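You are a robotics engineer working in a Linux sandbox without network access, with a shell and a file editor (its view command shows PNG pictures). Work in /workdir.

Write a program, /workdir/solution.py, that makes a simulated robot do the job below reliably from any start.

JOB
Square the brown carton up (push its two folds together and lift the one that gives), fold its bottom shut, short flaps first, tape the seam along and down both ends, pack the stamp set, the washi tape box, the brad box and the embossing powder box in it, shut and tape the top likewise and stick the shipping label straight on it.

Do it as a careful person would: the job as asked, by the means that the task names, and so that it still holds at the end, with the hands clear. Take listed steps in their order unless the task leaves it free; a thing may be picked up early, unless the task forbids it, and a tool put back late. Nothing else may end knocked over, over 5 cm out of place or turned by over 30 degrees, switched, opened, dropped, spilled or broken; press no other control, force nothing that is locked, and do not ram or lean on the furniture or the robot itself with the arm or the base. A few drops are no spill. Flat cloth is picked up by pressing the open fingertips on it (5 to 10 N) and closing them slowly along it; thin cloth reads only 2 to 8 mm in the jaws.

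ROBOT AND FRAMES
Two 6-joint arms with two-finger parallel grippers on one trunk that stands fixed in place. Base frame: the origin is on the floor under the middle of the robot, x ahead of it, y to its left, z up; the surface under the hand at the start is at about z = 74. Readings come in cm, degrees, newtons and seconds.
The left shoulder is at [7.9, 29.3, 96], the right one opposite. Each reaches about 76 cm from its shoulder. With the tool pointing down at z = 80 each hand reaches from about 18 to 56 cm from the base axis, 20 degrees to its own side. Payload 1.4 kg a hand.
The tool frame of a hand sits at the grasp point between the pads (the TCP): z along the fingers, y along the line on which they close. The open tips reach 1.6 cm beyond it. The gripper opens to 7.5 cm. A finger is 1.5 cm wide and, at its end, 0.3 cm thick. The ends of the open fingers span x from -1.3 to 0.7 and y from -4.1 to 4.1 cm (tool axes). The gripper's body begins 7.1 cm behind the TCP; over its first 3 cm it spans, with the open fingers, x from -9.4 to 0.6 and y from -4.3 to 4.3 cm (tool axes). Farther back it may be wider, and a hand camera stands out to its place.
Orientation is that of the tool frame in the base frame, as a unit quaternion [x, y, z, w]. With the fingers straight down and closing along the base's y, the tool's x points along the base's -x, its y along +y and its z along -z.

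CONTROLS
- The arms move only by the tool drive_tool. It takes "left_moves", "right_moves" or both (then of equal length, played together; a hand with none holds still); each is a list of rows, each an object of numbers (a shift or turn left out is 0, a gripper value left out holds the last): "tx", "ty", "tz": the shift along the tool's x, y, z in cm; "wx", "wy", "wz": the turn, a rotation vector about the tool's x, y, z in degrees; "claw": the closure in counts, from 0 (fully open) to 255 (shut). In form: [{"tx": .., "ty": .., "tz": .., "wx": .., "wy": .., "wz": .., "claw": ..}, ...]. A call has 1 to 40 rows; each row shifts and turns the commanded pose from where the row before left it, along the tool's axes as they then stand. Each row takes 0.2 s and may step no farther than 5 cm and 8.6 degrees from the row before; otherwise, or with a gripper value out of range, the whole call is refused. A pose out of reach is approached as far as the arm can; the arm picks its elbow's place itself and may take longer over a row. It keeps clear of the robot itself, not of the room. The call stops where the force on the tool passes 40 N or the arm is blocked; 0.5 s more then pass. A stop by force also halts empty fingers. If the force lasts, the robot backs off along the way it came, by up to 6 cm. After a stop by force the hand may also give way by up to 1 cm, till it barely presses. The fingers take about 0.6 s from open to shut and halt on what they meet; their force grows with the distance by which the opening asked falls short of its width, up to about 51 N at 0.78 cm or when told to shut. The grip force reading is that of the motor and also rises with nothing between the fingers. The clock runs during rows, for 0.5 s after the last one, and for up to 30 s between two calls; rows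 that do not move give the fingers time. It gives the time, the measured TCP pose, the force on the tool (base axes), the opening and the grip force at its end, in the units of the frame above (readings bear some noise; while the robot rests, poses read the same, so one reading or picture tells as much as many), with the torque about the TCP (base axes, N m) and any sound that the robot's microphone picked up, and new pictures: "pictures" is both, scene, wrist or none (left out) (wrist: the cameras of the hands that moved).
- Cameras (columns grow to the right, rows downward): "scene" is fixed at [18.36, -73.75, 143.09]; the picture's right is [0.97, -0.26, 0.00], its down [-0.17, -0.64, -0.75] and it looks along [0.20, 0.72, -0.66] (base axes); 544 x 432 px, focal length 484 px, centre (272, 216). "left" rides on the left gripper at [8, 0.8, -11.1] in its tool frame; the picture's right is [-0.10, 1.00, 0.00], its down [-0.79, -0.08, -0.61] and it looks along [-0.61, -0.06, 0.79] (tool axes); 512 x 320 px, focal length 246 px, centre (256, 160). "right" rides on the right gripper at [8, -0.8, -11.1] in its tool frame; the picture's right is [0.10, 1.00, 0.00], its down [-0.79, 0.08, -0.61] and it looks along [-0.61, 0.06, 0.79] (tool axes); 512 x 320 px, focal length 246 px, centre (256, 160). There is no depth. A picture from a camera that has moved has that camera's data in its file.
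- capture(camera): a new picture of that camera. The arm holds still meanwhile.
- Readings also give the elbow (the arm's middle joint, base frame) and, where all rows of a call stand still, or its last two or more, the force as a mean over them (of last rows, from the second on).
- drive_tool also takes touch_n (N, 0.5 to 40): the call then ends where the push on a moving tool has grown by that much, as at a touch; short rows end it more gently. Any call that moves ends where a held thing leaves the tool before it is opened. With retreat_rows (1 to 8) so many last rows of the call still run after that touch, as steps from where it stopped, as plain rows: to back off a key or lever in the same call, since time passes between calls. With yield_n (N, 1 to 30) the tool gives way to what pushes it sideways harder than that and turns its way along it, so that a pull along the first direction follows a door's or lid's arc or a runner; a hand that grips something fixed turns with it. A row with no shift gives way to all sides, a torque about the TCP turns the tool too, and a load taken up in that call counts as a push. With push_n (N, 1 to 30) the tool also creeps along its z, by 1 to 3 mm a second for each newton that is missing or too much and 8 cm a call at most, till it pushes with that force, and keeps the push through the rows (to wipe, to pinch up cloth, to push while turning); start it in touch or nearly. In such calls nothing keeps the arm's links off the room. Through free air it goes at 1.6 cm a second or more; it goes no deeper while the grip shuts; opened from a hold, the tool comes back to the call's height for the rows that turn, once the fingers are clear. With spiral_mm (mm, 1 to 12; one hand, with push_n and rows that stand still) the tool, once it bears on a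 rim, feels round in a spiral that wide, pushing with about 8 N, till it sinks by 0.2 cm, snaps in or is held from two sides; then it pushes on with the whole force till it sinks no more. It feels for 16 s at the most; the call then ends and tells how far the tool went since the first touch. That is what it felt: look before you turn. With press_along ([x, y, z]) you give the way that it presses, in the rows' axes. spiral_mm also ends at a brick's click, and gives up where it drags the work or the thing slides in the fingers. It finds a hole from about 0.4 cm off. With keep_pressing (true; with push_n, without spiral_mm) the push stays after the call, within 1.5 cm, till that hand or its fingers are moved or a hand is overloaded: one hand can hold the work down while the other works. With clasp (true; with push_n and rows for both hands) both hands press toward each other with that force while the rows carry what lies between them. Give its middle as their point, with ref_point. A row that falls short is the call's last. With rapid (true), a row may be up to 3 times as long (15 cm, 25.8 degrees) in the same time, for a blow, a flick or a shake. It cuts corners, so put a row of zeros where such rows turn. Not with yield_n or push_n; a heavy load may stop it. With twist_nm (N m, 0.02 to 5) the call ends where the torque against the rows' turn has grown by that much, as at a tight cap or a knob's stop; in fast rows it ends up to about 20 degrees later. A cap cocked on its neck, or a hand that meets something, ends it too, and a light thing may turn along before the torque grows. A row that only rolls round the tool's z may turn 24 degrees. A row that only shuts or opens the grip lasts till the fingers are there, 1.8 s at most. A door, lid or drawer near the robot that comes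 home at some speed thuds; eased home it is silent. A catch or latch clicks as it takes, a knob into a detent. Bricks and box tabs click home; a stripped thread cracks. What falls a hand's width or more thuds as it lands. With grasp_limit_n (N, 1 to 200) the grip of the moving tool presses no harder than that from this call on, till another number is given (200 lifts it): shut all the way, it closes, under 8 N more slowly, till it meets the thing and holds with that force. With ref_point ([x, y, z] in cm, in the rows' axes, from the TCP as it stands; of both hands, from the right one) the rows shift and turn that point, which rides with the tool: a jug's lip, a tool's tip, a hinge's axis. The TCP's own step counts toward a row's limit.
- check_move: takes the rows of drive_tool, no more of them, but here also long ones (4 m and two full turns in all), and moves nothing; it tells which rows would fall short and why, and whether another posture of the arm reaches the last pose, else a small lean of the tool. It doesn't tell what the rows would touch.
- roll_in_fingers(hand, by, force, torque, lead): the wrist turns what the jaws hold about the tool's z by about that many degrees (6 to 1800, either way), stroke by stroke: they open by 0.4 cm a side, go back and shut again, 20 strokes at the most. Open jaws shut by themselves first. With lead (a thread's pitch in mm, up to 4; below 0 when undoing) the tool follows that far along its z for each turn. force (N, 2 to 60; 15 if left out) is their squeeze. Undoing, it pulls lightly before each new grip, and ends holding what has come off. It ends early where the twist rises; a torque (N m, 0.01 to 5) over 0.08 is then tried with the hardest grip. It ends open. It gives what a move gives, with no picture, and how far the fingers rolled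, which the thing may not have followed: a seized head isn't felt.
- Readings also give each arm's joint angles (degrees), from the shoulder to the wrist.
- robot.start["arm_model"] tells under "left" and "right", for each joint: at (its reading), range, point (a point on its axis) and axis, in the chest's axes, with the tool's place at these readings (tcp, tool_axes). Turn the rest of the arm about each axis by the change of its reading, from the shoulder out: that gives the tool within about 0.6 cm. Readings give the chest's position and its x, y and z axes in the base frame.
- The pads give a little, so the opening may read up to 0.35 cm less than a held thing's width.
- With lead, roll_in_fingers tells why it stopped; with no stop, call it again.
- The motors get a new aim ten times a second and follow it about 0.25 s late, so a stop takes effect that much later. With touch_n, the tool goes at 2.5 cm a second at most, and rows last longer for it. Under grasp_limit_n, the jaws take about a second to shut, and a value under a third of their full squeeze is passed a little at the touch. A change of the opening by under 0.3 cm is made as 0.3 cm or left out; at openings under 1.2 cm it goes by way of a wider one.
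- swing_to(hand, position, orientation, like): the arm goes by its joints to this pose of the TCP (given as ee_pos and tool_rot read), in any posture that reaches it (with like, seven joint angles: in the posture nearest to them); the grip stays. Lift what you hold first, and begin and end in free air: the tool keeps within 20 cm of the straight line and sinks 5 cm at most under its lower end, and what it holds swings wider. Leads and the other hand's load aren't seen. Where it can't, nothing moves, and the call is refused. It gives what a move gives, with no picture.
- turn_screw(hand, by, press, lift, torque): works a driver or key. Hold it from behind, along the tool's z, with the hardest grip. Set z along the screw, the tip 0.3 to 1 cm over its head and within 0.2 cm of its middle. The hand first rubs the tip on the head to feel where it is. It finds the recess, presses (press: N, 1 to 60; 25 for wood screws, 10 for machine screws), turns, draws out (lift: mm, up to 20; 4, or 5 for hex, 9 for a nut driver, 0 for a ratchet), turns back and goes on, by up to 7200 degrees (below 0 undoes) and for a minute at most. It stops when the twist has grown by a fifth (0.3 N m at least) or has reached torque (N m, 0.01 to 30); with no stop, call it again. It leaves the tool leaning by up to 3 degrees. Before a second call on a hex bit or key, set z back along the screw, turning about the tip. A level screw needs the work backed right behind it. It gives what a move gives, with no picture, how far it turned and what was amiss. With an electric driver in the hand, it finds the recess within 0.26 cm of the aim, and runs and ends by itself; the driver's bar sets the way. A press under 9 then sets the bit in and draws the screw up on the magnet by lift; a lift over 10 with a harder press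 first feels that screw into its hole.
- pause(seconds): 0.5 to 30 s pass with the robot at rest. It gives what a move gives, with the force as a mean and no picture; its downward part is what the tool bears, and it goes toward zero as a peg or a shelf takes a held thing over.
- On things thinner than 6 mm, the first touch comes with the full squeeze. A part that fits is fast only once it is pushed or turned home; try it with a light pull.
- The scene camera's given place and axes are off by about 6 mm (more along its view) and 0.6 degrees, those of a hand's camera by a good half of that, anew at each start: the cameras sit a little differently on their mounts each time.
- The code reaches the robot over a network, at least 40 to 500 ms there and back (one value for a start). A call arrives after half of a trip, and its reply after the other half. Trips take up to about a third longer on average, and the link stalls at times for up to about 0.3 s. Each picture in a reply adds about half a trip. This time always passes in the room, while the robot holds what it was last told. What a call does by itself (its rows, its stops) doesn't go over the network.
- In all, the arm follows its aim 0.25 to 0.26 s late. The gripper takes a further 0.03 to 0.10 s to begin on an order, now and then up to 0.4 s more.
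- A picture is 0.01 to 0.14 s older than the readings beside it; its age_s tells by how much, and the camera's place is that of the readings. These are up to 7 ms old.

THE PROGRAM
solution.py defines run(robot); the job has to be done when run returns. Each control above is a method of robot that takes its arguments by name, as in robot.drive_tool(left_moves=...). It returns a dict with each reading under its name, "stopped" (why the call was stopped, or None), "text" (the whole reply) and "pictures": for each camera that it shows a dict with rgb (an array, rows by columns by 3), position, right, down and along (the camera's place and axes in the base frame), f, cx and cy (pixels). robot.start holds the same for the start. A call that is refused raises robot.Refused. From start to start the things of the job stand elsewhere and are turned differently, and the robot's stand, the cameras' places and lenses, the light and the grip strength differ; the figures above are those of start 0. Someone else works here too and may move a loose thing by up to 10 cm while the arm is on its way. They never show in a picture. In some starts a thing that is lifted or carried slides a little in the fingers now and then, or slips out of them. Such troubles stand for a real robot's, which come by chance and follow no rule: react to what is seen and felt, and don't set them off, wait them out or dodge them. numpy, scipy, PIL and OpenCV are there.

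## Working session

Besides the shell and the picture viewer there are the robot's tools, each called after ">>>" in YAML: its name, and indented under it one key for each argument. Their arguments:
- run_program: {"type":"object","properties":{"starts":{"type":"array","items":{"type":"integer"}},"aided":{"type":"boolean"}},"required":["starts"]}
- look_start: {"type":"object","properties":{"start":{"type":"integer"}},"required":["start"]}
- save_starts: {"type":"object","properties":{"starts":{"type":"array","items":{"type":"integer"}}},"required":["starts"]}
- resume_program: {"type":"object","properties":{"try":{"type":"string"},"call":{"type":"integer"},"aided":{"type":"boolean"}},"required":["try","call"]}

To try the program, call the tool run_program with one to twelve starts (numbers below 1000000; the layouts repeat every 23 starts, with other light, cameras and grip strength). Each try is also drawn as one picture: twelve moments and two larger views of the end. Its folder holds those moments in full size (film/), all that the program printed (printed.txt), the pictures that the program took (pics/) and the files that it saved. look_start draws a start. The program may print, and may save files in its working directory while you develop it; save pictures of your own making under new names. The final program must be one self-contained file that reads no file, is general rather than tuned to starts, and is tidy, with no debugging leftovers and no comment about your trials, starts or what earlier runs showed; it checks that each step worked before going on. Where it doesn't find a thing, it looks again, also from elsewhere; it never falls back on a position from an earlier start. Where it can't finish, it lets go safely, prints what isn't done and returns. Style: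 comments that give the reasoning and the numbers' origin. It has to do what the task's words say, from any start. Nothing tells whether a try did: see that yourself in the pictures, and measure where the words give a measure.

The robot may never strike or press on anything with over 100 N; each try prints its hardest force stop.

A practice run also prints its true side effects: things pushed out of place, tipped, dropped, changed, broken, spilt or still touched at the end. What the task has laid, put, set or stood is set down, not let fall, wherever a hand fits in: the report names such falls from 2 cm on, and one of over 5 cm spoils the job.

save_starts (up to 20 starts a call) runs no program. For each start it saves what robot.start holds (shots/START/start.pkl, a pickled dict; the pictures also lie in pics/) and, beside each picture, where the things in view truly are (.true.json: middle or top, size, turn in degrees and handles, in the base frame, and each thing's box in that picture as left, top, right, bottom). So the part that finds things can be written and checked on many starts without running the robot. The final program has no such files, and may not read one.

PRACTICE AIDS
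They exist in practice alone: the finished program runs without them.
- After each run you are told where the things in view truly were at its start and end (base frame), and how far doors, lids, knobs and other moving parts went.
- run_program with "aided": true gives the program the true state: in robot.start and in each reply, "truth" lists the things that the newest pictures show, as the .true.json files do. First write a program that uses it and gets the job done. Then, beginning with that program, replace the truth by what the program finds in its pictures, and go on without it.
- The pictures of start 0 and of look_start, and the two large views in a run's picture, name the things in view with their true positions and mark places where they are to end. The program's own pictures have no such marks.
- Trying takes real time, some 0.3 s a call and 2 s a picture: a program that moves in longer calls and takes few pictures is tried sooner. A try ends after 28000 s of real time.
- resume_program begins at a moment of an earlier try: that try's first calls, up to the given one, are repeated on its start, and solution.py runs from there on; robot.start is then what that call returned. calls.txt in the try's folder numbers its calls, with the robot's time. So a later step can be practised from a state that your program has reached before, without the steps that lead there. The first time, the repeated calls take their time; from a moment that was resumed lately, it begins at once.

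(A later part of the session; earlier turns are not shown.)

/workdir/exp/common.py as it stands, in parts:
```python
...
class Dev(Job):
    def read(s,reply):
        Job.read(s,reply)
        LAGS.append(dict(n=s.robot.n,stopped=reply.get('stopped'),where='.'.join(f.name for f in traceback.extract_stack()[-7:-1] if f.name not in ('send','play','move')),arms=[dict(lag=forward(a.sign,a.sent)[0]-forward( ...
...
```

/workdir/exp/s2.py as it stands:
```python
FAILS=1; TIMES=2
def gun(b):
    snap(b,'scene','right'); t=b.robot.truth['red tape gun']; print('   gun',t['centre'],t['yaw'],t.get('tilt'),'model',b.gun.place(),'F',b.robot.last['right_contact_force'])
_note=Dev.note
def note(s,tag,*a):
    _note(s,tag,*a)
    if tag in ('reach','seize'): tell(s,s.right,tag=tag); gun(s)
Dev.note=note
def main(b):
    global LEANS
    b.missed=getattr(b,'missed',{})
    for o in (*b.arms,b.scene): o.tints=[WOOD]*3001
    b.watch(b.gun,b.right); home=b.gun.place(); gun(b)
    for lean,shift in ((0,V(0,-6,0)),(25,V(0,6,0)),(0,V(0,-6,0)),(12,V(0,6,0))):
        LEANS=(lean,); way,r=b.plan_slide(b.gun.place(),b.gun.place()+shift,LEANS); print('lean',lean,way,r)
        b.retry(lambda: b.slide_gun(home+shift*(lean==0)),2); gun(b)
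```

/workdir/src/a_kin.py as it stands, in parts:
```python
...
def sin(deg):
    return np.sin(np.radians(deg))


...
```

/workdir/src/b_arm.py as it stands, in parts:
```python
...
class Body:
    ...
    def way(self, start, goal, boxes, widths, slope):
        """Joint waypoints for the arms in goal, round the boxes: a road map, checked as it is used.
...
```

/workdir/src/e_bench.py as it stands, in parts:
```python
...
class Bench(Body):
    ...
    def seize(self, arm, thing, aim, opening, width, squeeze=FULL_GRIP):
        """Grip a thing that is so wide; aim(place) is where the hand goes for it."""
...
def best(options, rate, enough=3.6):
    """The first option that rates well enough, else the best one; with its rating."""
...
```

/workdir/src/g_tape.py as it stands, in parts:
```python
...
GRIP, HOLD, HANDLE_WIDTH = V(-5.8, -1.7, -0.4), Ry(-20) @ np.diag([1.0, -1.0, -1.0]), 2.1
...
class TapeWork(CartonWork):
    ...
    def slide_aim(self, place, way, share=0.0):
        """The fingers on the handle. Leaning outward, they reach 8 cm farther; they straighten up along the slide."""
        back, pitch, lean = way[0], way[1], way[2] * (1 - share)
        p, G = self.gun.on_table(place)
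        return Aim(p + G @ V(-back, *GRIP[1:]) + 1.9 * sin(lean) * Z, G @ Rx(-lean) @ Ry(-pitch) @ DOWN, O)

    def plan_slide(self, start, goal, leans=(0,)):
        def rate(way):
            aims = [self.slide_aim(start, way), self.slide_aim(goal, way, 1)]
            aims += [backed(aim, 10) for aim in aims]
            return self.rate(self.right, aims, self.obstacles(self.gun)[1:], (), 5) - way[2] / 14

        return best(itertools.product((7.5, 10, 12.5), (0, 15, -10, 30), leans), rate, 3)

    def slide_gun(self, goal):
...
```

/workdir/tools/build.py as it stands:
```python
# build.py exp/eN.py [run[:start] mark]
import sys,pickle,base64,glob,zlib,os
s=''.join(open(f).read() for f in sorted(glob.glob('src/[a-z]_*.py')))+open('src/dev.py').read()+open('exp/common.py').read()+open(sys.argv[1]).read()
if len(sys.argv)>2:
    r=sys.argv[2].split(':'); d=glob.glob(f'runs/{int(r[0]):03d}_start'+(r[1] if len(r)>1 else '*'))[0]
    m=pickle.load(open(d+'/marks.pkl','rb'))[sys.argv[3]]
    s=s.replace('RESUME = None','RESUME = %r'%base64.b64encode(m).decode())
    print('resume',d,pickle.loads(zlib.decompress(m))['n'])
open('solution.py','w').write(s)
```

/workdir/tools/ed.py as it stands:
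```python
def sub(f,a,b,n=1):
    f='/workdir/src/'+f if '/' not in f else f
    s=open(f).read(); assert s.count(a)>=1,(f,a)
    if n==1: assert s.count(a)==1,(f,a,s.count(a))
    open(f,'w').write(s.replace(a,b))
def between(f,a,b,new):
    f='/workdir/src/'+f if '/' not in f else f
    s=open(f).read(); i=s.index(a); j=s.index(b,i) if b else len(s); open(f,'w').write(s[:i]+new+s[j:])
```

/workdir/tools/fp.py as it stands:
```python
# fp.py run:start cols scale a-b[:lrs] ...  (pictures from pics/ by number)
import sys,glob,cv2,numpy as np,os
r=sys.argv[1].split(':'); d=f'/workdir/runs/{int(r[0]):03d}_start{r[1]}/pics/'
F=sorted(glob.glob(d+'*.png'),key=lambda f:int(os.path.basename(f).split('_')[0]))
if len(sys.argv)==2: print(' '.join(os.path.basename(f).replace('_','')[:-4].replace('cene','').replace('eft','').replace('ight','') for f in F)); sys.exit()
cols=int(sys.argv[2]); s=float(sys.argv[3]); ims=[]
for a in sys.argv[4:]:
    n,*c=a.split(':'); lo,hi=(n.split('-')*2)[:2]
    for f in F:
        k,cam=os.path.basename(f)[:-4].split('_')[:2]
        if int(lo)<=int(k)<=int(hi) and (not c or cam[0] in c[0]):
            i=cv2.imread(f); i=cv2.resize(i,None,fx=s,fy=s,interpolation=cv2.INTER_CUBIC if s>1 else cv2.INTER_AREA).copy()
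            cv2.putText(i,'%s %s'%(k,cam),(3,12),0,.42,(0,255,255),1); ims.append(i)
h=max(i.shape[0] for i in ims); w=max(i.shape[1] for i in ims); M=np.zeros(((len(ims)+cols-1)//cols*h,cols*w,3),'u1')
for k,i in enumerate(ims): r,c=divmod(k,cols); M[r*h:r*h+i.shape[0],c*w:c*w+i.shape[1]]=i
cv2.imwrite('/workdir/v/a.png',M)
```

```bash
cd /workdir; cut -c1-220 runs/142_start59/log.txt | head -70
```

```text
   gun [43.0, -48.1, 76.9] 26.0 0 model [ 42.51 -48.77  26.29] F [-2.3, 1.0, -0.4]
lean 0 (7.5, 0, 0) 4.0
#76 slide (7.5 0 0) 4.0 
#78 confirm tape  [0.0 0.1 -1.9] 1.1 
#80 reach 0 [-0.1 0.0 0.6] 
#80 reach r aim [ 36.4 -53.3  77.1] err [-0.1  -0.05  0.01] [-0.3  0.2 -0.2] push [ 0.1  0.2 -0. ] w 5.47 q [-29  49  88  50  91 -55]
   gun [43.0, -48.1, 76.9] 26.0 0 model [ 42.53 -48.64  24.35] F [-0.1, 0.8, 1.0]
#84 seize tape  2.2 [-0.1 -0.0 -0.1] 
#84 seize r aim [ 36.4 -53.3  76.5] err [-0.12 -0.05 -0.1 ] [-0.2  0.3 -0.2] push [0.1 0.2 0.3] w 2.2 q [-29  50  89  49  91 -55]
   gun [43.0, -47.9, 76.9] 24.0 0 model [ 42.53 -48.64  24.35] F [-0.3, 1.5, 3.7]
   gun [43.1, -53.4, 76.9] 27.0 0 model [ 42.55 -53.76  27.27] F [1.3, -0.9, 0.8]
lean 25 (7.5, 0, 25) 2.2142857142857144
#95 slide (7.5 0 25) 2.2 
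#97 confirm tape  [0.3 -0.2 -0.0] 1.5 
#102 reach 0 [0.1 -0.2 0.6] 
#102 reach r aim [ 36.9 -58.7  77.8] err [ 0.04  0.25 -0.05] [0.4 0.1 0.3] push [-0.1 -0.7 -0.4] w 5.47 q [-30  40 108  18 103 -61]
   gun [43.1, -53.4, 76.9] 27.0 0 model [ 42.86 -53.95  27.23] F [-3.0, 2.4, 1.2]
#109 seize tape  3.2 [0.5 -0.4 0.4] 
#109 seize r aim [ 37.  -58.9  77.3] err [ 0.51 -0.38  0.4 ] [-0.8 -1.9 -0.9] push [-0.9  0.9  0.5] w 3.2 q [-30  41 107  15 104 -61]
   gun [44.0, -53.8, 77.1] 26.0 4 model [ 42.86 -53.95  27.23] F [-0.9, 3.2, 9.7]
Trying again: missed the tape gun
#115 slide (7.5 0 25) 2.2 
#117 confirm tape  [0.5 -0.3 -4.6] 1.5 
#120 reach 0 [0.1 -0.1 0.7] 
#120 reach r aim [ 37.  -58.5  77.8] err [0.1  0.13 0.04] [-0.1  0.1 -0.1] push [ 0.1 -0.9 -1.4] w 5.51 q [-29  42 105  20 106 -56]
   gun [43.8, -53.6, 76.9] 23.0 0 model [ 43.35 -54.26  22.63] F [-2.3, 1.6, 1.7]
#127 seize tape  3.2 [0.4 -0.3 0.4] 
#127 seize r aim [ 37.1 -58.7  77.3] err [ 0.35 -0.29  0.37] [-0.5 -1.2 -0.9] push [-0.2  0.2 -0.2] w 3.2 q [-30  43 104  19 106 -56]
   gun [44.3, -53.9, 77.0] 22.0 3 model [ 43.35 -54.26  22.63] F [0.4, 2.5, 11.4]
n(home+shift*(lean==0)),2); gun(b)
    ~~~~~~~^^^^^^^^^^^^^^^^^^^^^^^^^^^^^^^^^^^^^^^^^^^^^
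  File "solution.py", line 2788, in retry
    return step()
  File "solution.py", line 2977, in <lambda>
    b.retry(lambda: b.slide_gun(home+shift*(lean==0)),2); gun(b)
                    ~~~~~~~~~~~^^^^^^^^^^^^^^^^^^^^^^
  File "solution.py", line 2036, in slide_gun
    self.seize(arm, self.gun, lambda place: self.slide_aim(place, way), 5.5, HANDLE_WIDTH + sin(way[2]))
    ~~~~~~~~~~^^^^^^^^^^^^^^^^^^^^^^^^^^^^^^^^^^^^^^^^^^^^^^^^^^^^^^^^^^^^^^^^^^^^^^^^^^^^^^^^^^^^^^^^^^
  File "solution.py", line 1383, in seize
    raise Trouble("missed the " + thing.name)
<run_path>.Trouble: missed the tape gun
```

```bash
cd /workdir && python - <<'EOF'
exec(open('tools/ed.py').read())
sub('src/g_tape.py','''        self.seize(arm, self.gun, lambda place: self.slide_aim(place, way), 5.5, HANDLE_WIDTH + sin(way[2]))
''','''        width = HANDLE_WIDTH + 2.3 * sin(way[2])  # leaning jaws hold it by its edges
        self.seize(arm, self.gun, lambda place: self.slide_aim(place, way), 5.5, width)
''')
EOF
python tools/build.py exp/s2.py 131:59 staged
```

```text
resume runs/131_start59 70
```

>>> resume_program:
  try: "131_start59"
  call: 70
  aided: true

```text
start 59: the program ran to its end; ended at 203 s after 94 calls; force stops 0; side effects: tape gun was pushed out of place; picture: runs/143_start59/film.png
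truly, at the start (base frame, cm): brown carton middle [36.8, -6.3, 74.2], turned -91.0 degrees; stamp set middle [31.6, 10.8, 75.5], turned -42.0 degrees; brown carton inside top [32.6, -6.2, 81.3], turned -91.0 degrees; washi tape box middle [28.4, 20.3, 75.9], turned 1.0 degrees; brad box middle [46.5, 8.0, 75.2], turned 86.0 degrees; embossing powder box middle [46.3, 18.0, 75.7], turned 12.0 degrees; shipping label middle [56.2, 17.2, 81.5], turned -87.0 degrees; brown carton left bottom flap middle [28.9, -3.1, 74.8], turned to 0.0 degrees (shut 90.0, open 0.0); brown carton front bottom flap middle [28.4, -6.1, 74.2], turned to 0.0 degrees (shut 90.0, open 0.0); brown carton left wall middle [36.9, -3.3, 74.8], turned to 2.0 degrees (shut 90.0, open 0.0); brown carton back bottom flap middle [28.1, -20.1, 75.1], turned to 0.0 degrees (shut 90.0, open 0.0); brown carton back wall middle [36.5, -20.3, 75.1], turned to 178.0 degrees (shut 90.0, open 0.0); brown carton left top flap middle [44.9, -3.5, 74.8], turned to 0.0 degrees (shut 90.0, open 0.0); brown carton front top flap middle [45.2, -6.5, 74.2], turned to 0.0 degrees (shut 90.0, open 0.0); brown carton back top flap middle [44.8, -20.5, 75.1], turned to 0.0 degrees (shut 90.0, open 0.0); label feeder middle [58.8, 17.3, 77.7], turned -87.0 degrees
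truly, at the end (base frame, cm): brown carton middle [36.8, -6.3, 74.2], turned -91.0 degrees; stamp set middle [31.6, 10.8, 75.5], turned -42.0 degrees; brown carton inside top [32.6, -6.2, 81.3], turned -91.0 degrees; washi tape box middle [28.4, 20.3, 75.9], turned 1.0 degrees; brad box middle [46.5, 8.0, 75.2], turned 86.0 degrees; embossing powder box middle [46.3, 18.0, 75.7], turned 12.0 degrees; shipping label middle [56.2, 17.2, 81.5], turned -87.0 degrees; red tape gun middle [42.5, -48.6, 76.9], turned 25.0 degrees; folded purple t-shirt middle [33.6, -72.1, 77.0], turned -88.0 degrees; folded purple t-shirt middle [34.2, -71.6, 75.0], turned -91.0 degrees; brown carton right wall middle [36.4, -23.3, 74.4], turned to 2.0 degrees (shut 90.0, open 0.0); brown carton right top flap middle [44.4, -23.5, 74.4], turned to -0.0 degrees (shut 90.0, open 0.0); brown carton back wall middle [36.5, -20.3, 75.1], turned to 178.0 degrees (shut 90.0, open 0.0); brown carton back top flap middle [44.8, -20.5, 75.1], turned to 0.0 degrees (shut 90.0, open 0.0); brown carton back bottom flap middle [28.1, -20.1, 75.1], turned to 0.0 degrees (shut 90.0, open 0.0)
truly, parts that move: brown carton left bottom flap turns from 90 (shut) to 0 (open) degrees: 0 at the start, 0 to 0 on the way, 0 at the end; brown carton front bottom flap turns from 90 (shut) to 0 (open) degrees: 0 at the start, 0 to 0 on the way, 0 at the end; brown carton left wall turns from 90 (shut) to 0 (open) degrees: 2 at the start, 2 to 2 on the way, 2 at the end; brown carton back bottom flap turns from 90 (shut) to 0 (open) degrees: 0 at the start, 0 to 0 on the way, 0 at the end; brown carton back wall turns from 90 (shut) to 0 (open) degrees: 178 at the start, 178 to 178 on the way, 178 at the end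; brown carton left top flap turns from 90 (shut) to 0 (open) degrees: 0 at the start, 0 to 0 on the way, 0 at the end; brown carton front top flap turns from 90 (shut) to 0 (open) degrees: 0 at the start, 0 to 0 on the way, 0 at the end; brown carton back top flap turns from 90 (shut) to 0 (open) degrees: 0 at the start, 0 to 0 on the way, 0 at the end
```

```bash
cd /workdir && cut -c1-170 runs/143_start59/log.txt | grep -v "reach\|confirm" | head -50
```

```text
   gun [43.0, -48.1, 76.9] 26.0 0 model [ 42.48 -48.71  26.25] F [-1.3, 0.5, 0.1]
lean 0 (7.5, 0, 0) 4.0
#76 slide (7.5 0 0) 4.0 
   gun [43.0, -48.1, 76.9] 26.0 0 model [ 42.51 -48.65  24.36] F [0.3, -1.3, 0.8]
#87 seize tape  2.2 [-0.1 0.1 -0.1] 
#87 seize r aim [ 36.4 -53.3  76.5] err [-0.07  0.08 -0.1 ] [ 0.1 -0.1  0. ] push [-0.1  0.1  0.7] w 2.2 q [-29  49  89  49  90 -56]
   gun [43.0, -47.8, 76.9] 24.0 0 model [ 42.51 -48.65  24.36] F [1.4, 0.1, 3.4]
   gun [43.2, -53.2, 76.9] 27.0 0 model [ 42.61 -53.57  27.24] F [2.0, -1.5, 0.6]
lean 25 (7.5, 0, 25) 2.2142857142857144
#98 slide (7.5 0 25) 2.2 
   gun [43.2, -53.2, 76.9] 27.0 0 model [ 42.78 -53.8   26.41] F [-1.2, 0.9, 1.9]
#110 seize tape  3.3 [0.5 -0.2 0.4] 
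#110 seize r aim [ 36.8 -58.7  77.3] err [ 0.49 -0.22  0.4 ] [-0.5 -1.4 -0.5] push [-0.5  0.  -0.4] w 3.31 q [-30  41 107  16 104 -60]
   gun [43.8, -53.6, 76.9] 25.0 1 model [ 42.78 -53.8   26.41] F [-1.0, 2.1, 10.1]
   gun [42.5, -48.8, 76.9] 26.0 0 model [ 41.89 -49.16  25.68] F [-0.5, 0.4, -1.6]
lean 0 (7.5, 0, 0) 4.0
#124 slide (7.5 0 0) 4.0 
   gun [42.5, -48.8, 76.9] 26.0 0 model [ 42.1  -49.32  24.09] F [0.1, 0.0, 2.3]
#132 seize tape  2.2 [0.0 0.1 -0.0] 
#132 seize r aim [ 35.9 -53.9  76.5] err [ 0.03  0.14 -0.04] [ 0.2 -0.2 -0.3] push [-0.2 -0.2  0.3] w 2.2 q [-30  49  89  49  90 -56]
   gun [42.5, -48.5, 76.9] 24.0 0 model [ 42.1  -49.32  24.09] F [-1.1, 1.1, 2.1]
   gun [42.8, -53.4, 76.9] 27.0 0 model [ 42.1  -53.78  27.69] F [2.8, -0.8, 0.3]
lean 12 (7.5, 0, 12) 3.142857142857143
#143 slide (7.5 0 12) 3.1 
   gun [42.8, -53.4, 76.9] 27.0 0 model [ 42.41 -54.01  25.42] F [-0.7, 1.2, 1.2]
#152 seize tape  2.2 [-0.2 0.1 0.4] 
#152 seize r aim [ 36.4 -58.8  76.9] err [-0.16  0.12  0.44] [-0.   0.4  0. ] push [ 0.4 -0.8 -2.1] w 2.2 q [-33  46  94  37  97 -61]
   gun [42.6, -52.9, 77.4] 26.0 10 model [ 42.41 -54.01  25.42] F [0.4, 0.5, 3.2]
   gun [42.5, -48.6, 76.9] 25.0 0 model [ 41.94 -49.2   25.47] F [0.1, 0.7, -0.6]
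```

```bash
cd /workdir && python - <<'EOF'
exec(open('tools/ed.py').read())
sub('src/g_tape.py','''        return best(itertools.product((7.5, 10, 12.5), (0, 15, -10, 30), leans), rate, 3)
''','''        return best([(back, pitch, lean) for lean in leans for back in (7.5, 10, 12.5) for pitch in (0, 15, -10, 30)], rate, 3)
''')
EOF
sed -n 378,402p runs/141_start81/calls.txt | tr '\n' ';'; python tools/fp.py 141:81 | tr ' ' '\n' | awk '{n=$0+0} n>395&&n<460' | tr '\n' ' '; python tools/fp.py 141:81 4 0.75 405-445; (export OMP_NUM_THREADS=1 OPENBLAS_NUM_THREADS=1; nohup python tools/world.py all > /tmp/dry.txt 2>&1 &)
```

```text
378 768.5 s drive_tool;379 768.6 s capture;380 768.8 s capture;381 779.1 s drive_tool;382 781.5 s drive_tool;383 781.6 s capture;384 781.8 s capture;385 781.9 s capture;386 785.1 s drive_tool;387 785.9 s drive_tool;388 786.7 s drive_tool;389 787.5 s drive_tool;390 789.9 s drive_tool;391 793.0 s drive_tool;392 793.8 s drive_tool;393 795.8 s drive_tool;394 797.8 s drive_tool;395 798.6 s swing_to;396 799.4 s swing_to;397 804.5 s drive_tool;398 807.4 s drive_tool;399 807.5 s capture;400 811.7 s drive_tool;401 811.8 s capture;402 811.9 s capture;396r 397s 400s 401l 402r 412l 414r 415s 418s 419l 420r 434l 436r 437s 439s 440l 441r 448l 450r 451s 454l 455s 458r 
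```

View /workdir/v/a.png

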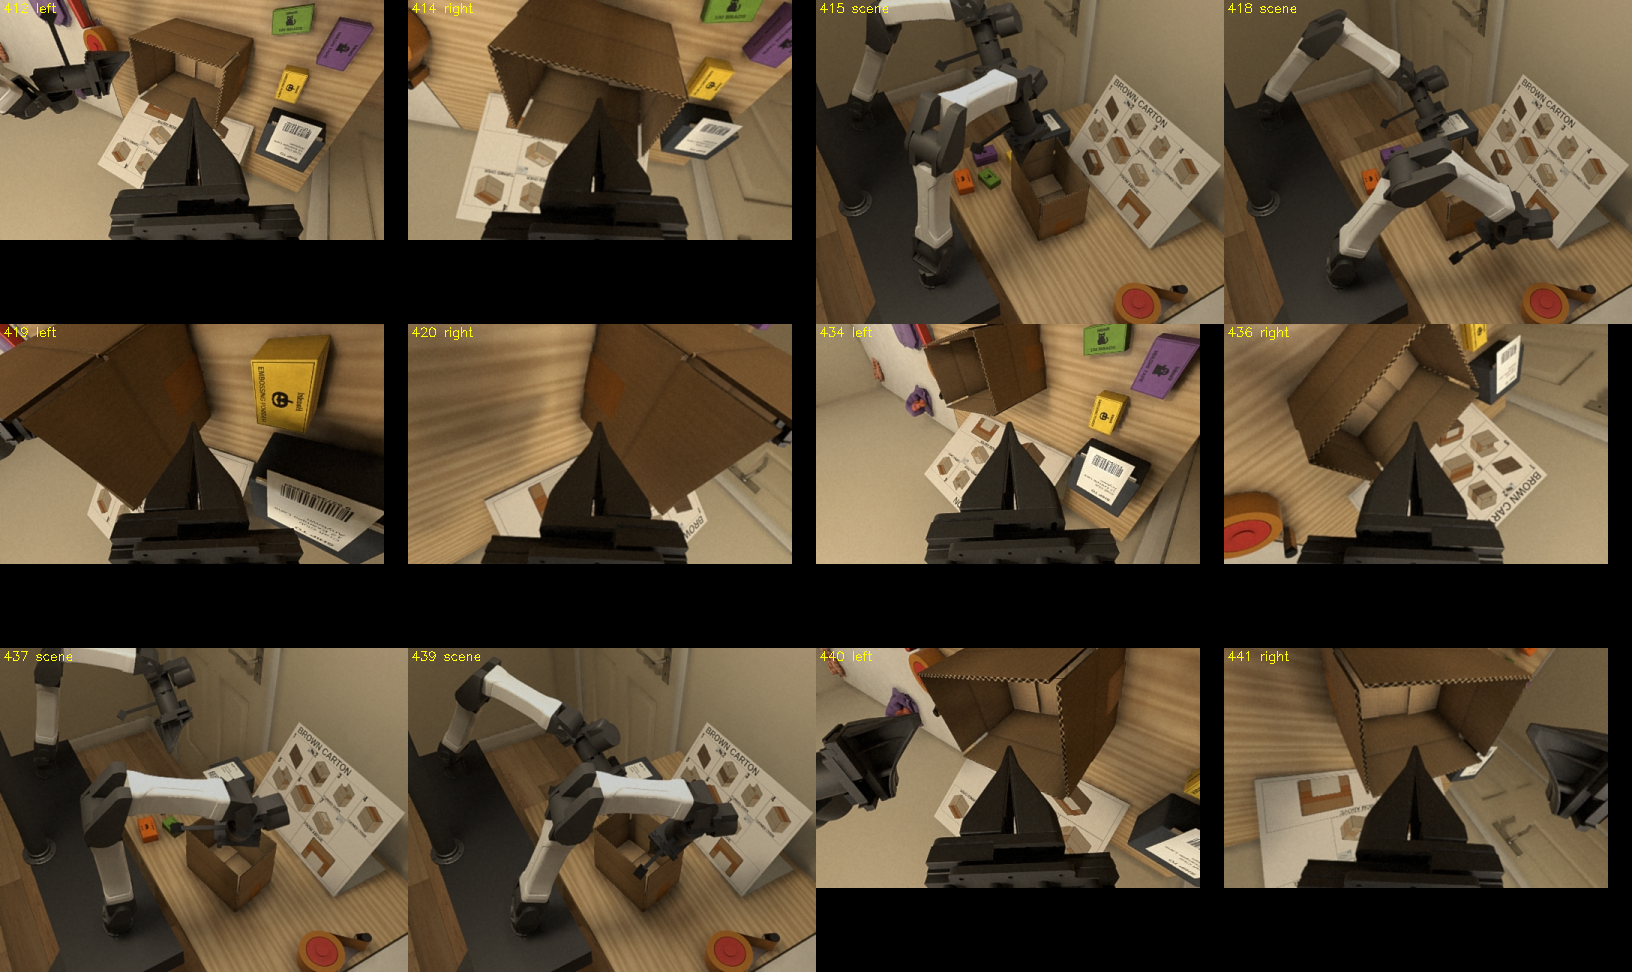

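```bash
cd /workdir && cat src/f_carton.py
```

```text
# ------------------------------------------------------------------ the carton

END = LENGTH / 2 + CARD  # from the carton's middle to the outside of a short wall
LEFT_TILT, RIGHT_TILT = 30, 25  # so far outward the fingers lean at the folds
KEPT = 0.55  # the share of a bend that a crease keeps
WRIST_TURN = 55  # of a quarter turn the hands make so much; the table does the rest as the carton lands on an edge
OFF_MIDDLE = 3.2  # 1.2 cm short of a flap's crease


def blend(a, b, share):
    """The carton part of the way from one place on the table to another."""
    return a.placed(a.p + share * (b.p - a.p), heading(a.R) + share * wrap(heading(b.R) - heading(a.R)))


class CartonWork(Bench):
    squarings = 0

    def both(self, aim, *keys):
        return {arm: [aim(arm, *key) for key in keys] for arm in self.arms}

    def begin(self, aim, hover, near, outcomes=(), claws=None):
        """Bring both hands up to the carton and see that it has stayed put; it may be left in any of the outcomes."""
        self.go({arm: aim(arm, *hover) for arm in self.arms}, claws or dict.fromkeys(self.arms, 0))
        self.check_carton()
        self.watched, self.doubts = [], list(outcomes)
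        self.move(self.both(aim, near))
        self.settle(*self.arms)

    def places(self, carton, yaws, near):
        """The carton at each free place on the table, those near the given spot and of the first yaws first."""
        def cost(place):
            return math.hypot(1.3 * (place[0] - near[0]), place[1] - near[1]) + 1.5 * yaws.index(place[2])

        boxes = self.obstacles(self.carton)[1:] + STAND
        shapes = {yaw: carton.placed(O, yaw).balls() for yaw in yaws}
        for x, y, yaw in sorted(itertools.product(np.arange(28, 56, 2.0), np.arange(-36, 4, 2.0), yaws), key=cost):
            balls = shapes[yaw] + (x, y, 0, 0)
            if x > self.near_edge + 8 + abs(yaw) / 15 and clearance(balls, boxes) > 1.2:
                yield carton.placed((x, y), yaw)

    # ------------------------------------------------------------------ squaring

    def fold_aim(self, arm, carton, way, shear, force=0.0, rise=0.0, lean=0.0, down=0.0, gap=0.0):
        """A fingertip's edge on a fold, with the front wall risen about its right crease.

        The walls only part if the push is level with the creases. So the fingers lean outward, and the
        right ones are opened till the inner tip is 0.84 cm up when the outer one stands on the table.
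        """
        offset, pitch, width = way
        G = Rz(heading(carton.R))
        e, d = G[:, 0], -G[:, 1]
        foot = V(*carton.p[:2], TABLE + CARD) + (LENGTH - WIDTH * cos(carton.shear)) / 2 * d
        left = foot + LENGTH * (sin(rise) * Z - cos(rise) * d)
        right = foot + WIDTH * (sin(shear - rise) * Z + cos(shear - rise) * d)
        tilt = LEFT_TILT if arm is self.left else -RIGHT_TILT
        R = frame(np.tan(np.radians(tilt)) * d + np.tan(np.radians(pitch)) * e - Z, -e)
        at = V(0.4 if pitch else -0.3, -arm.sign * (width / 2 + 0.3), 1.6)
        push = arm.sign * force * unit(right - left)
        if arm is self.left:
            return Aim(left + offset * e - gap * d, turn(-lean * e) @ R, at, push * (1, 1, not down) - down * Z)
        return Aim(right + offset * e + gap * d, R, at, push - down * Z * (shear < 5))

    def plan_squaring(self, carton):
        """Where along the folds both hands have room, and how far each must pitch. Pushes out of line would spin it."""
        shear, boxes = carton.shear, self.obstacles(self.carton)[1:]
        states = [(shear, 0, 0, -LEFT_TILT * (shear < 20), 0, 0.7), (90,), (125, 0, 24, 12), (156, 0, 43, 12)]
        states += [(2, 4, 0, -LEFT_TILT, 2.5, -2), (2, 22, 0, 0, 7)] if shear < 20 else [(shear, 2)]

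        def rate(arm, way):
            aims = [self.fold_aim(arm, carton, way, *state) for state in states]
            return self.rate(arm, aims + [aims[0].moved(7 * Z)], boxes, (), way[2])

        def plan(offset):
            found = {arm: best([(offset, pitch, (arm is self.right) * (1.4 + pitch**2 / 3000)) for pitch in (0, 10, 20, 30)],
                               functools.partial(rate, arm), 2.6) for arm in self.arms}
            return {arm: way for arm, (way, _) in found.items()}, min(rating for _, rating in found.values())

        return best(map(plan, (0, 1.5, -1.5, 3, -3)), lambda plan: plan[1], 2.6)[0]

    def drag_aim(self, arm, flat, way, force=0.0):
        along, pitch = way
        p = V(*flat.p[:2], TABLE + 1.1) + Rz(heading(flat.R)) @ V(along, 11 * arm.sign, 0)
        out = Rz(math.degrees(math.atan2(*(p - shoulder(arm.sign))[1::-1])))
        return Aim(p, out @ Ry(-pitch) @ DOWN, TIP, -force * Z)

    def drag(self, goal):
        """Pull the flat carton along under two fingertips, which grip it better than the table does."""
        flat, ways, tops = self.carton, {}, dict.fromkeys(self.arms, 0)
        for arm in self.arms:
            ways[arm] = best(itertools.product((0, -3, -8), (10, 25, 40, 55)), lambda way: self.rate(
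                arm, [self.drag_aim(arm, place, way).moved(up * Z) for place in (flat, goal) for up in (0.5, 7)],
                self.obstacles(self.carton)[1:]), 3)[0]

        def aim(arm, share, up, force=0):
            aim = self.drag_aim(arm, blend(flat, goal, share), ways[arm], force)
            return aim.moved((tops[arm] + up) * Z, aim.push)

        self.begin(aim, (0, 7), (0, 1))
        tops = self.land({arm: aim(arm, 0, 0) for arm in self.arms})
        self.move(self.both(aim, (0, 0, 3.5), (0.5, 0, 3.5), (1, 0, 3.5)), step=0.8)
        for _ in range(3):  # the soft arms trail by some cm under the pull
            self.move({arm: arm.aim.moved((aim(arm, 1, 0).p - arm.point()) * (X + Y), arm.aim.push) for arm in self.arms}, step=0.8)
            self.note("drag", *[aim(arm, 1, 0).p - arm.point() for arm in self.arms])
        self.move(self.both(aim, (1, 0, 3.5), (1, 0)), step=0.8)
        self.carton = goal
        self.move(self.both(aim, (1, 7)))

    def square_up(self, least=76):
        """Open the carton, from a place where both hands have room, till it stands square by itself."""
        for attempt in range(7):
            self.know_carton()
            if self.carton.shear > least:
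                return
            if self.carton.shear < 20 and self.plan_squaring(self.carton)[1] < (1 if attempt < 2 else -0.5):
                spots = self.places(self.carton, (0, -10, 10, -20), V(38, -18))
                goal, rating = best(itertools.islice(spots, 60), lambda flat: self.plan_squaring(flat)[1], 2.2)
                if rating > self.plan_squaring(self.carton)[1] + 0.5:
                    self.drag(goal)
                    continue
            self.square()
        raise Trouble("the carton does not stay square")

    def square(self):
        """Push the folds together, lift the right one, and bend the walls past square as they spring back."""
        carton, found = self.carton, dict.fromkeys(self.arms, O)
        ways, rating = self.plan_squaring(carton)
        if rating < -0.5:
            raise NoRoom("no room at the carton's folds")
        # 2 mm off the crease's height halves the opening moment, so further tries feel a little above and below.
        force, wider = ((20, 0), (24, -0.3), (24, 0.3))[self.squarings % 3]
        ways[self.right] += V(0, 0, wider)
        self.squarings += carton.shear < 20

        def aim(arm, *state, up=0):
            aim = self.fold_aim(arm, carton, ways[arm], *state)
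            return aim.moved(found[arm] + up * Z, aim.push)

        def start(arm, up, down=0):
            return aim(arm, carton.shear, 0, 0, upright, down, 0.7, up=up)

        def missed(arm, axis):
            return (arm.point() - aim(arm, 2).p) @ axis * axis

        left, right, along, upright = *self.arms, Rz(heading(carton.R))[:, 1], -LEFT_TILT * (carton.shear < 20)
        self.begin(start, (7,), (1,), map(carton.sheared, (2, 25, 50, 70, 87)), {arm: ways[arm][2] for arm in self.arms})
        self.land({arm: start(arm, 0) for arm in self.arms}, 4)
        self.move({arm: arm.aim.moved(O, start(arm, 0, 4).push) for arm in self.arms})
        if carton.shear < 20:
            # Leaning fingers wedge when they slide on the table. So the right ones stand still as a stop, and the
            # left ones bring the carton up to them upright.
            found = {left: missed(left, Z), right: missed(right, Z) + missed(right, along)}
            self.move({left: aim(left, 2, 4, 0, upright, 2.5, found[right] @ along - 1), right: aim(right, 2, 0, 0, 0, 7)}, step=0.4)
            self.note("touch", *[arm.point() - aim(arm, 2).p for arm in self.arms], *found.values())
            found[left] = found[left] + missed(left, along)
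            self.move({left: aim(left, 2, 4, 0, 0, 3, up=0.3)}, swing=3)
            found = {arm: found[arm] + missed(arm, Z) + missed(arm, along) for arm in self.arms}
            self.note("touch", *found.values(), norm(left.point() - right.point()))
            for shear, pushes in ((2, (7, 2)), (2, (13, 10)), (2, (force, force)), (12, (force, force))):
                self.move({arm: aim(arm, shear, push, 0, 0, 7) for arm, push in zip(self.arms, pushes)}, step=0.4)
                self.note("lift", *[arm.point() - arm.aim.p for arm in self.arms])
                if left.point()[2] > left.aim.p[2] + 0.4 or norm(left.point() - right.point()) < 32.3:
                    raise Trouble("a fingertip is not on its fold")
        # The toggle needs less and less force as it opens.
        rising = [(shear, force, 0, 0, 3) for shear, force in ((20, 14), (30, 9), (45, 6), (60, 4), (72, 2))]
        self.move(self.both(aim, *[s for s in rising if s[0] > carton.shear], (88, 2, 2, 12)), step=1.2)
        self.note("up", *[arm.point() - arm.aim.p for arm in self.arms])
        # The creases keep about 0.6 of their greatest bend, and more the longer it lasts.
        self.move(self.both(aim, *[(s, 1.5, 2 + 0.6 * (s - 88), 12) for s in np.linspace(100, 156, 5)]), step=1.2)
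        self.note("over", *[arm.point() - arm.aim.p for arm in self.arms])
        self.pause(8)
        self.move(self.both(aim, *[(s, 1, 2 + 0.6 * (s - 100), 12) for s in np.linspace(144, 100, 4)],
                            (92, 0, 0, 12), (84, 0, 0, 12, 0, 1.2)), step=1.2)
        self.carton = carton.sheared(87)
        self.move({arm: arm.aim.moved(carton.R @ V(5, 3 * arm.sign, 0)) for arm in self.arms})

    # ------------------------------------------------------------------ carrying

    @staticmethod
    def clamp_aim(arm, carton, way, p, yaw, tumble, gap=0.0, force=0.0, down=0.0, twist=0.0, off=0.0):
        """The flat back of the shut fingers on a short wall; their edges, and their ends from 45 degrees on, would slip.

        An open tube shears easily: it opens if the two pushes are set off toward its sharp corners, and its short
        walls follow a twist of the hands.
        """
        lean, pitch = way
        G = Rz(yaw)
        axes = G @ Ry(tumble) @ Rz(-heading(carton.R)) @ carton.R
        R = turn((min(carton.shear - 87, 0) + twist) * axes[:, 2]) @ G @ Ry(min(tumble, WRIST_TURN) - pitch)
        return Aim(p + arm.sign * axes @ V(-off, END + gap, 0), R @ Rx(-arm.sign * lean) @ DOWN,
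                   V(0, -0.3 * arm.sign, 1.6), -arm.sign * force * G[:, 1] - down * Z)

    @staticmethod
    def carry_path(start, goal, tumble):
        """The point between the fingertips, the yaw and the tumble on the way.

        To tumble, it is held off its middle toward the end that goes up, so that its weight turns it the right way.
        """
        a, b = heading(start.R), heading(goal.R)
        if not tumble:
            return [(start.p + share * (goal.p - start.p) + up * Z, a + share * (b - a), 0)
                    for share, up in ((0, 0), (0, 1), (0.33, 1), (0.67, 1), (1, 1), (1, 0.4), (1, 0))]
        first, last = start.p - OFF_MIDDLE * Rz(a)[:, 0], goal.p + OFF_MIDDLE * Z
        corners = (goal.corners() - last) @ Rz(b)
        edge = corners[np.argmin(corners @ Ry(WRIST_TURN - 90)[2])] * (1, 0, 1)
        landing = [(last + Rz(b) @ (edge - Ry(angle - 90) @ edge), b, angle) for angle in (WRIST_TURN, 68, 80, 90)]
        high = TABLE + norm(edge) + 0.8
        # It leaves the table slowly, when the hands have all but turned; else it would swing past upright.
        return [(first, a, 0)] + [
            (V(*(first + share * (landing[0][0] - first))[:2], high - low), a + share * (b - a), turned * WRIST_TURN)
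            for share, low, turned in ((0.05, 2.6, 0.35), (0.1, 0.9, 0.9), (0.3, 0, 1), (1, 0, 1))] + landing

    def plan_carry(self, start, goal, tumble):
        path, boxes, ways, ratings = self.carry_path(start, goal, tumble), self.obstacles(self.carton), {}, []
        shape = start.balls()
        shape[:, :3] = (shape[:, :3] - path[0][0]) @ Rz(path[0][1])
        swept = np.vstack([np.c_[p + shape[:, :3] @ (Rz(yaw) @ Ry(min(over + swing, tumble))).T, shape[:, 3]]
                           for p, yaw, over in path[1:-1] for swing in {0, tumble / 3}])
        ratings.append(4 * clearance(swept, boxes[1:] + STAND))
        pitches = (45, 35, 55, 25, 65) if tumble else (15, 0, 30, 45, -15, 60)
        for arm in self.arms:
            def rate(way):
                aims = [self.clamp_aim(arm, start, way, *key) for key in (path[-1] + (0, 7), path[0] + (2,), path[4], path[-1] + (2,))]
                rating = self.rate(arm, aims + [backed(aims[1], 5), backed(aims[3], 5)], boxes)
                if way[0] < 30:  # so upright a hand may bear on the carton with more than its fingertips
                    return min(rating, 2, self.rate(arm, [self.clamp_aim(arm, start, way, *path[0])], (), start.boxes()))
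                return rating

            if min(ratings) < -0.5:
                break
            ways[arm], rating = best(itertools.product((38, 30, 24), pitches), rate, 2.6)
            ratings.append(rating)
        return ways, min(ratings)

    def carry(self, goal, tumble=0, past=2):
        """Clamp the carton between the hands and set it down as the goal, tumbled about its length.

        A tube that ends upright is opened so far past square on the way, since it tends to close again.
        """
        start = self.carton
        ways, rating = self.plan_carry(start, goal, tumble)
        if rating < -0.5:
            raise NoRoom("no room to take the carton between the hands")
        path, grip = self.carry_path(start, goal, tumble), 4.5 if start.is_tube() else 7
        trued = start.is_tube() and goal.R[2, 2] > 0.9
        twist = trued * (past - min(start.shear - 87, 0))
        off = start.is_tube() * (0.4 + 0.05 * twist)  # 2.5 cm would open it by 30 degrees

        def aim(arm, k, gap, force=0, down=0, back=0):
            share = path[k][2] / 90 if tumble else min(k, 3) / 3
            aim = self.clamp_aim(arm, start, ways[arm], *path[k], gap, force, down, share * twist, off)
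            return backed(aim, back) if back else aim
< truncated lines 254-264 >
...s, a stretched arm that presses on counts as blocked
            self.move(self.both(aim, *[(k, 0, grip, 1) for k in range(5, last + 1)]), step=0.8)
        self.note("carried")
        self.move(self.both(aim, (last, 0), (last, 2.5)), step=0.6)
        self.carton = goal
        if trued:
            goal.shear = 90
        self.move(self.both(aim, (last, 2.5, 0, 0, 5)))

    def nudge(self, goal):
        """Push the carton toward the goal with one fingertip on a wall; False if no hand gets at a wall that would do."""
        carton, boxes, yaw = self.carton, self.obstacles(self.carton), heading(self.carton.R)
        gap, upright = min(0.5, clearance(carton.balls(), boxes[1:]) - 0.2), abs(carton.R[2, 2]) > 0.9
        walls = [(90, END, WIDTH), (-90, END, WIDTH), (0, WIDTH / 2 + CARD, LENGTH), (180, WIDTH / 2 + CARD, LENGTH)] \
            if upright else [(90, END, HEIGHT), (-90, END, HEIGHT)]
        pushes = [(Rz(yaw + angle), V(-half, share * length, -1), far)
                  for angle, half, length in walls for share in (0, 0.33, -0.33) for far in (6, 3.5)]

        def outcome(push):
            """It slides and turns as if its whole weight stood 9 cm from its middle."""
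            G, (_, lever, _), far = push
            shift = far / (1 + (lever / 9)**2)
            return carton.placed(carton.p + shift * G[:, 0], yaw - math.degrees(shift * lever / 9**2))

        def cost(place):
            return norm((place.p - goal.p)[:2]) + abs(wrap(heading(place.R) - heading(goal.R))) / 5

        def aims(push, way):
            (G, point, far), (lean, swing, roll) = push, way
            touch = Aim(carton.p + G @ point, G @ Rz(swing) @ Ry(-lean) @ Rz(roll) @ DOWN)
            return [backed(touch.moved(-2.5 * G[:, 0]), 5)] + [touch.moved(by * G[:, 0]) for by in (-2.5, 0, far)]

        def rate(option):
            arm, push, way = option
            path = aims(push, way)
            return min(self.rate(arm, path[:3], boxes, carton.boxes()), self.rate(arm, path[3:], boxes))

        def helps(place):
            return cost(place) < cost(carton) - 1 and place.p[0] > self.near_edge + 7 and clearance(place.balls(), boxes[1:]) > gap

        pushes = sorted((push for push in pushes if helps(outcome(push))), key=lambda push: cost(outcome(push)))
        ways = list(itertools.product((35, 55, 15, 70), (0, 40, -40, 75, -75), (90, -90, 0)))
        option, rating = best(((arm, push, way) for push in pushes for way in ways for arm in self.arms), rate, 1.5)
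        self.note("nudge", option and (option[0].side, heading(option[1][0]), option[1][1:], option[2], outcome(option[1])), rating)
        if rating < 0:
            return False
        arm, push, way = option
        hover, near, _, end = aims(push, way)
        self.park(self.other(arm))
        self.go({arm: hover}, {arm: 0})
        self.check_carton()
        self.watched, self.carton = [], outcome(push)
        self.move({arm: near})
        self.move({arm: [end, near, hover]}, step=0.7)
        return True

    def bring(self, rate, yaws, near, enough=1):
        """Have the carton at a place that rates well for what comes next."""
        for _ in range(5):
            self.know_carton()
            here = rate(self.carton)
            if here > enough:
                return

            def worth(goal):
                rating = rate(goal)
                return min(rating, 2 * self.plan_carry(self.carton, goal, 0)[1] + 1) if rating > max(here, 0) else rating

            goals = list(itertools.islice(self.places(self.carton, yaws, near), 250))
            goal, rating = best(goals if self.plan_carry(self.carton, self.carton, 0)[1] > -0.5 else [], worth, 2)
            self.note("bring", here, goal, rating)
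            if rating >= max(here + 0.5, 0):
                self.carry(goal)
            elif here > -0.3 or not goals or not self.nudge(goals[0]):
                break
        self.know_carton()
        if rate(self.carton) < -0.3:
            raise NoRoom("no place for the carton where the hands have room")

    def plan_tumble(self, carton, tries):
        goals = self.places(carton.moved(O, carton.R @ Ry(90)), (round(heading(carton.R)), -5), carton.p)
        return best(itertools.islice(goals, tries), lambda goal: self.plan_carry(carton, goal, 90)[1], 2)

    def upend(self):
        """Quarter turns about its length, the upper side away from the robot, till the end in hand is up."""
        for _ in range(6):
            self.know_carton()
            if self.carton.R[2, 2] > 0.9:
                return
            if self.carton.is_tube():
                self.square_up(70)  # lying, it sags under its own weight
            self.bring(lambda carton: self.plan_tumble(carton, 2)[1], (-5, -15, 5), V(40, -14))
            self.carry(self.plan_tumble(self.carton, 12)[0] or self.carton, 90)
        raise Trouble("the carton does not stand on its end")

    # --------------------------------------------------------------------- flaps

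    @staticmethod
    def flap_aim(arm, carton, way, angle, lever, force=0.0, gap=0.0):
        """A fingertip on the outer face of a flap that stands at this angle, so far from its crease.

        The left hand has the left short flap or the far long one, the right hand the opposite one.
        """
        short, offset, R = way
        out = arm.sign * (Y if short else X)
        crease = out * (LENGTH if short else WIDTH) / 2 + offset * (X if short else Y) + (HEIGHT / 2 - 0.4 * short) * Z
        normal, reach = cos(angle) * out + sin(angle) * Z, cos(angle) * Z - sin(angle) * out
        return Aim(carton.p + carton.R @ (crease + lever * reach + (0.5 + gap) * normal), carton.R @ R @ DOWN,
                   TIP if short else V(0.4, 0, 1.6), -force * carton.R @ (normal + 0.14 * cos(angle) * reach))

    def plan_pair(self, carton, options, keys, walls=()):
        ways, ratings = {}, []
        boxes = self.obstacles(self.carton) + [carton.boxes()[k] for k in walls]
        for arm in self.arms:
            ways[arm], rating = best(options[arm], lambda way: self.rate(
                arm, [self.flap_aim(arm, carton, way, *key) for key in keys], boxes), 2.6)
            ratings.append(rating)
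        gap = self.apart({arm: self.flap_aim(arm, carton, ways[arm], 90, 4.8) for arm in self.arms})
        return ways, min(*ratings, 2 * (gap - 1))

    def plan_shorts(self, carton, spread=0):
        """The backs of the fingers push, since their edges slip; 2.8 cm off the middle the hand fits between the long flaps.

        A tube tends to close between the pushes, so there they are set off a little toward its sharp corners.
        """
        off = 0.35 * carton.is_tube()
        options = {arm: [(True, -2.8 - arm.sign * off, Ry(-pitch) @ Rx(-arm.sign * lean)) for lean in leans for pitch in (10, 22, 34)]
                   for arm, leans in zip(self.arms, ((40, 50, 60), (30, 20, 12)))}
        return self.plan_pair(carton, options, ((-spread, 6.2, 0, 5), (-spread, 6, 3), (45, 5.3, 4), (95, 4.8, 4)), (4, 6))

    def plan_longs(self, carton):
        """The hands lean apart, but push at the same place along the seam, or the carton would spin."""
        turns = {self.left: [(out, along, roll) for along in (40, 52, 62) for out, roll in ((15, 90), (8, 50), (0, 0))],
                 self.right: [(15, along, roll) for roll in (90, 75, 60) for along in (40, 32, 50)]}

        def plan(y):
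            options = {arm: [(False, y, Rx(-arm.sign * along) @ Ry(arm.sign * out) @ Rz(-arm.sign * roll))
                             for out, along, roll in turns[arm]] for arm in self.arms}
            return self.plan_pair(carton, options, ((0, 6.2, 0, 5), (0, 6, 5), (45, 5.3, 6), (90, 4.8, 7)))

        return best(map(plan, (0, 3, 5.5)), lambda plan: plan[1], 2.2)[0]

    def fold_pair(self, plan):
        """Fold two opposite flaps by turns: one push alone slides the carton, and of two equal ones only one gives.

        So one fingertip pushes near its flap's edge, while the other bears against its own near the crease.
        """
        carton, (ways, rating) = self.carton, plan
        short = ways[self.left][0]
        if rating < -0.5:
            raise Trouble("the flaps are out of reach")
        self.note("ways", [rotvec(way[2]) for way in ways.values()], ways[self.left][1], rating)
        # A short crease gives at about 12 N cm, a long one at 25; a tip with force to spare would run off the edge.
        high, low, force, full = (5.1, 3, 2.3, 3.5) if short else (5.9, 3.3, 5, 5)
        across, rests = carton.R[:, int(short)], dict(zip(self.arms, np.minimum(carton.flaps[0, short::2], 40)))

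        def aim(arm, *key):
            return self.flap_aim(arm, carton, ways[arm], *key)

        def rested(arm, lever, gap):
            return aim(arm, rests[arm], lever, 0, gap)

        def loaded(arm, share):
            """Where the flap stands once it bears so much of the load that it was last bent with."""
            return rests[arm] + 4 + share * max(0, rests[arm] * (1 / KEPT - 1))

        def reached(arm):
            """The flap's angle by the fingertip on it, and how far that is from the crease."""
            p = arm.point() - aim(arm, 0, 0, 0, -0.5).p
            if math.hypot(p @ across, p[2]) > FLAP + 0.1:
                raise Trouble("a fingertip slid off its flap")
            self.note("pair", arm.side, math.degrees(math.atan2(-arm.sign * p @ across, p[2])) + 5, math.hypot(p @ across, p[2]), carton, carton.R.T @ (arm.point() - arm.aim.p))
            # The tip stands off the card's middle by 0.5 cm, which is 5 degrees at this lever.
            return math.degrees(math.atan2(-arm.sign * p @ across, p[2])) + 5, math.hypot(p @ across, p[2])

        outcomes = [carton.folded(int(short), *pair) for pair in itertools.product((15, 50), repeat=2)]
        self.begin(rested, (high, 5), (high, 1.5), outcomes + [outcomes[0].skewed(74)] * int(carton.is_tube()))
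        for arm, goal in ((self.right, 34), (self.left, 52), (self.right, 66), (self.left, 68)):
            stop, push, angle = self.other(arm), force, loaded(arm, 1)
            held = loaded(stop, 0.67)
            post = aim(stop, held, low, 1)

            def brace(angle, push):
                return post.moved(O, post.push * np.clip(push * cos(angle) / cos(held), 1.5, 1.4 * full))

            self.move({arm: [rested(arm, high, 0.5), rested(arm, high, 0), aim(arm, angle, high, 0.7 * push)],
                       stop: [rested(stop, low, 0.5), rested(stop, low, 0), brace(angle, 0.7 * push)]}, step=0.8)
            origin, (angle, lever), higher = carton.p - stop.point() @ across * across, reached(arm), 0
            while angle < goal:
                # Led along its stiff length, a finger slides down the flap and loses its lever; so it is sent higher.
                higher = np.clip(higher + 0.7 * (high - angle / 120 - lever), 0, FLAP - 0.7 - high)
                self.move({arm: aim(arm, min(92, angle + 12), high - angle / 120 + higher, push), stop: brace(angle + 6, push)}, step=0.7)
                carton.p = origin + stop.point() @ across * across  # if it slides, the bracing tip goes with it
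                before, (angle, lever) = angle, reached(arm)
                if push == 2 * full and angle < before + 2:
                    raise Trouble("the flaps jam")
                push = min(push + 0.7 * (angle < before + 5), 2 * full)
            rests[arm] = KEPT * angle
            self.move({arm: rested(arm, high - 0.4, 0.5), stop: rested(stop, low, 0.5)}, step=0.8)
        # From here on the pushes point down enough for the table to hold the carton.
        self.move(self.both(rested, (5.1, 0.5)), step=0.8)
        self.move(self.both(aim, (60, 5.1, 0.5 * full), (75, 5.1, full)), step=0.7)
        for push in full * V(1.3, 1.6, 2):
            self.move(self.both(aim, (90, 5.1, push)), step=0.7)
            self.note("flat")
            if min(reached(arm)[0] for arm in self.arms) > 84:
                break
        if min(reached(arm)[0] for arm in self.arms) < 72:
            raise Trouble("the flaps do not lie down")
        self.pause(1 if short else 8)
        self.move(self.both(aim, (90, 4.8, 3), (70, 5, 2), (45, 5, 0, 1), (25, 6.2, 0, 4)), step=1)
        carton.flaps[0, short::2] = 54

    @staticmethod
    def deep_aim(arm, carton, inward, up, out=0.0, down=0.0):
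        """A fingertip so far in from a short wall and above the rim, with room to go down inside.

        The left hand, which has far to reach, leans over the wall with the straight edge of its fingers.
        The right one stands upright across the carton; only high up can it lean, and there it must.
        """
        G, high = carton.R, np.clip((up + 1) / 6, 0, 1.5)
        if arm.sign > 0:
            x, R = -1.2, Rx(-np.clip(45 + 5 * up, 24, 45)) @ Rz(-90)
        else:
            x, R = -2.8, Ry(-22 * high) @ Rx(2 + 10 * high)
        return Aim(carton.p + G @ V(x, arm.sign * (LENGTH / 2 - inward), HEIGHT / 2 + up), G @ R @ DOWN,
                   V(0.2, 0, 1.6), G @ V(0, arm.sign * out, -down))

    def rate_deep(self, carton):
        return min(self.rate(arm, [self.deep_aim(arm, carton, *key) for key in ((3, 9), (4, 4), (4, 0.5), (2.4, -4.5))],
                             self.obstacles(self.carton)) for arm in self.arms)

    def bend_shorts(self, most, force):
        """A crease keeps about 0.6 of its greatest bend, so the short flaps are pushed far down inside."""
        carton = self.carton

        def aim(arm, *key):
            return self.deep_aim(arm, carton, *key)

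        lever = 5.4
        deepest = (lever * sin(most) - 0.5 * cos(most), lever * cos(most) + 0.5 * sin(most) - 0.4,
                   -force * cos(most), force * sin(most))
        self.begin(aim, (3, 9), (4, 4.5), [carton.folded(1, 60, 60)])
        self.move(self.both(aim, (4.5, 2.5, 0, 1), (4.5, 0.5, 0, 2), (4, -1.5, 0, 3), deepest), step=1)
        self.note("shorts", *[carton.R.T @ (arm.point() - arm.aim.p) for arm in self.arms])
        self.move(self.both(aim, (4, 0.5), (4, -1.5, 0, 2), deepest), step=1)
        self.pause(20)  # held bent, card creeps and keeps a little more
        self.move(self.both(aim, (3.5, -1), (4, 4), (3, 9)), step=1.5)
        carton.flaps[0, 1::2], carton.shear = 88, 90

    def spread_shorts(self):
        """The hand with its camera is longer than the carton, so the short flaps have to lean out."""
        carton, ways = self.carton, self.plan_shorts(self.carton, 40)[0]

        def aim(arm, angle, lever, force=0, gap=0):
            return self.flap_aim(arm, carton, ways[arm], angle, lever, -force, -1 - gap)

        self.begin(aim, (0, 11, 0, 2), (0, 8.5, 0, 2), [carton.folded(1, 0, 0)])
        self.move(self.both(aim, (0, 5.5, 0, 2), (0, 5.5), *[(-angle, 5.5, 3) for angle in (10, 30, 50, 65)]), step=1)
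        self.move(self.both(aim, (-35, 5.5), (-10, 8), (0, 11)), step=1.5)
        carton.flaps[0, 1::2] = -26
```

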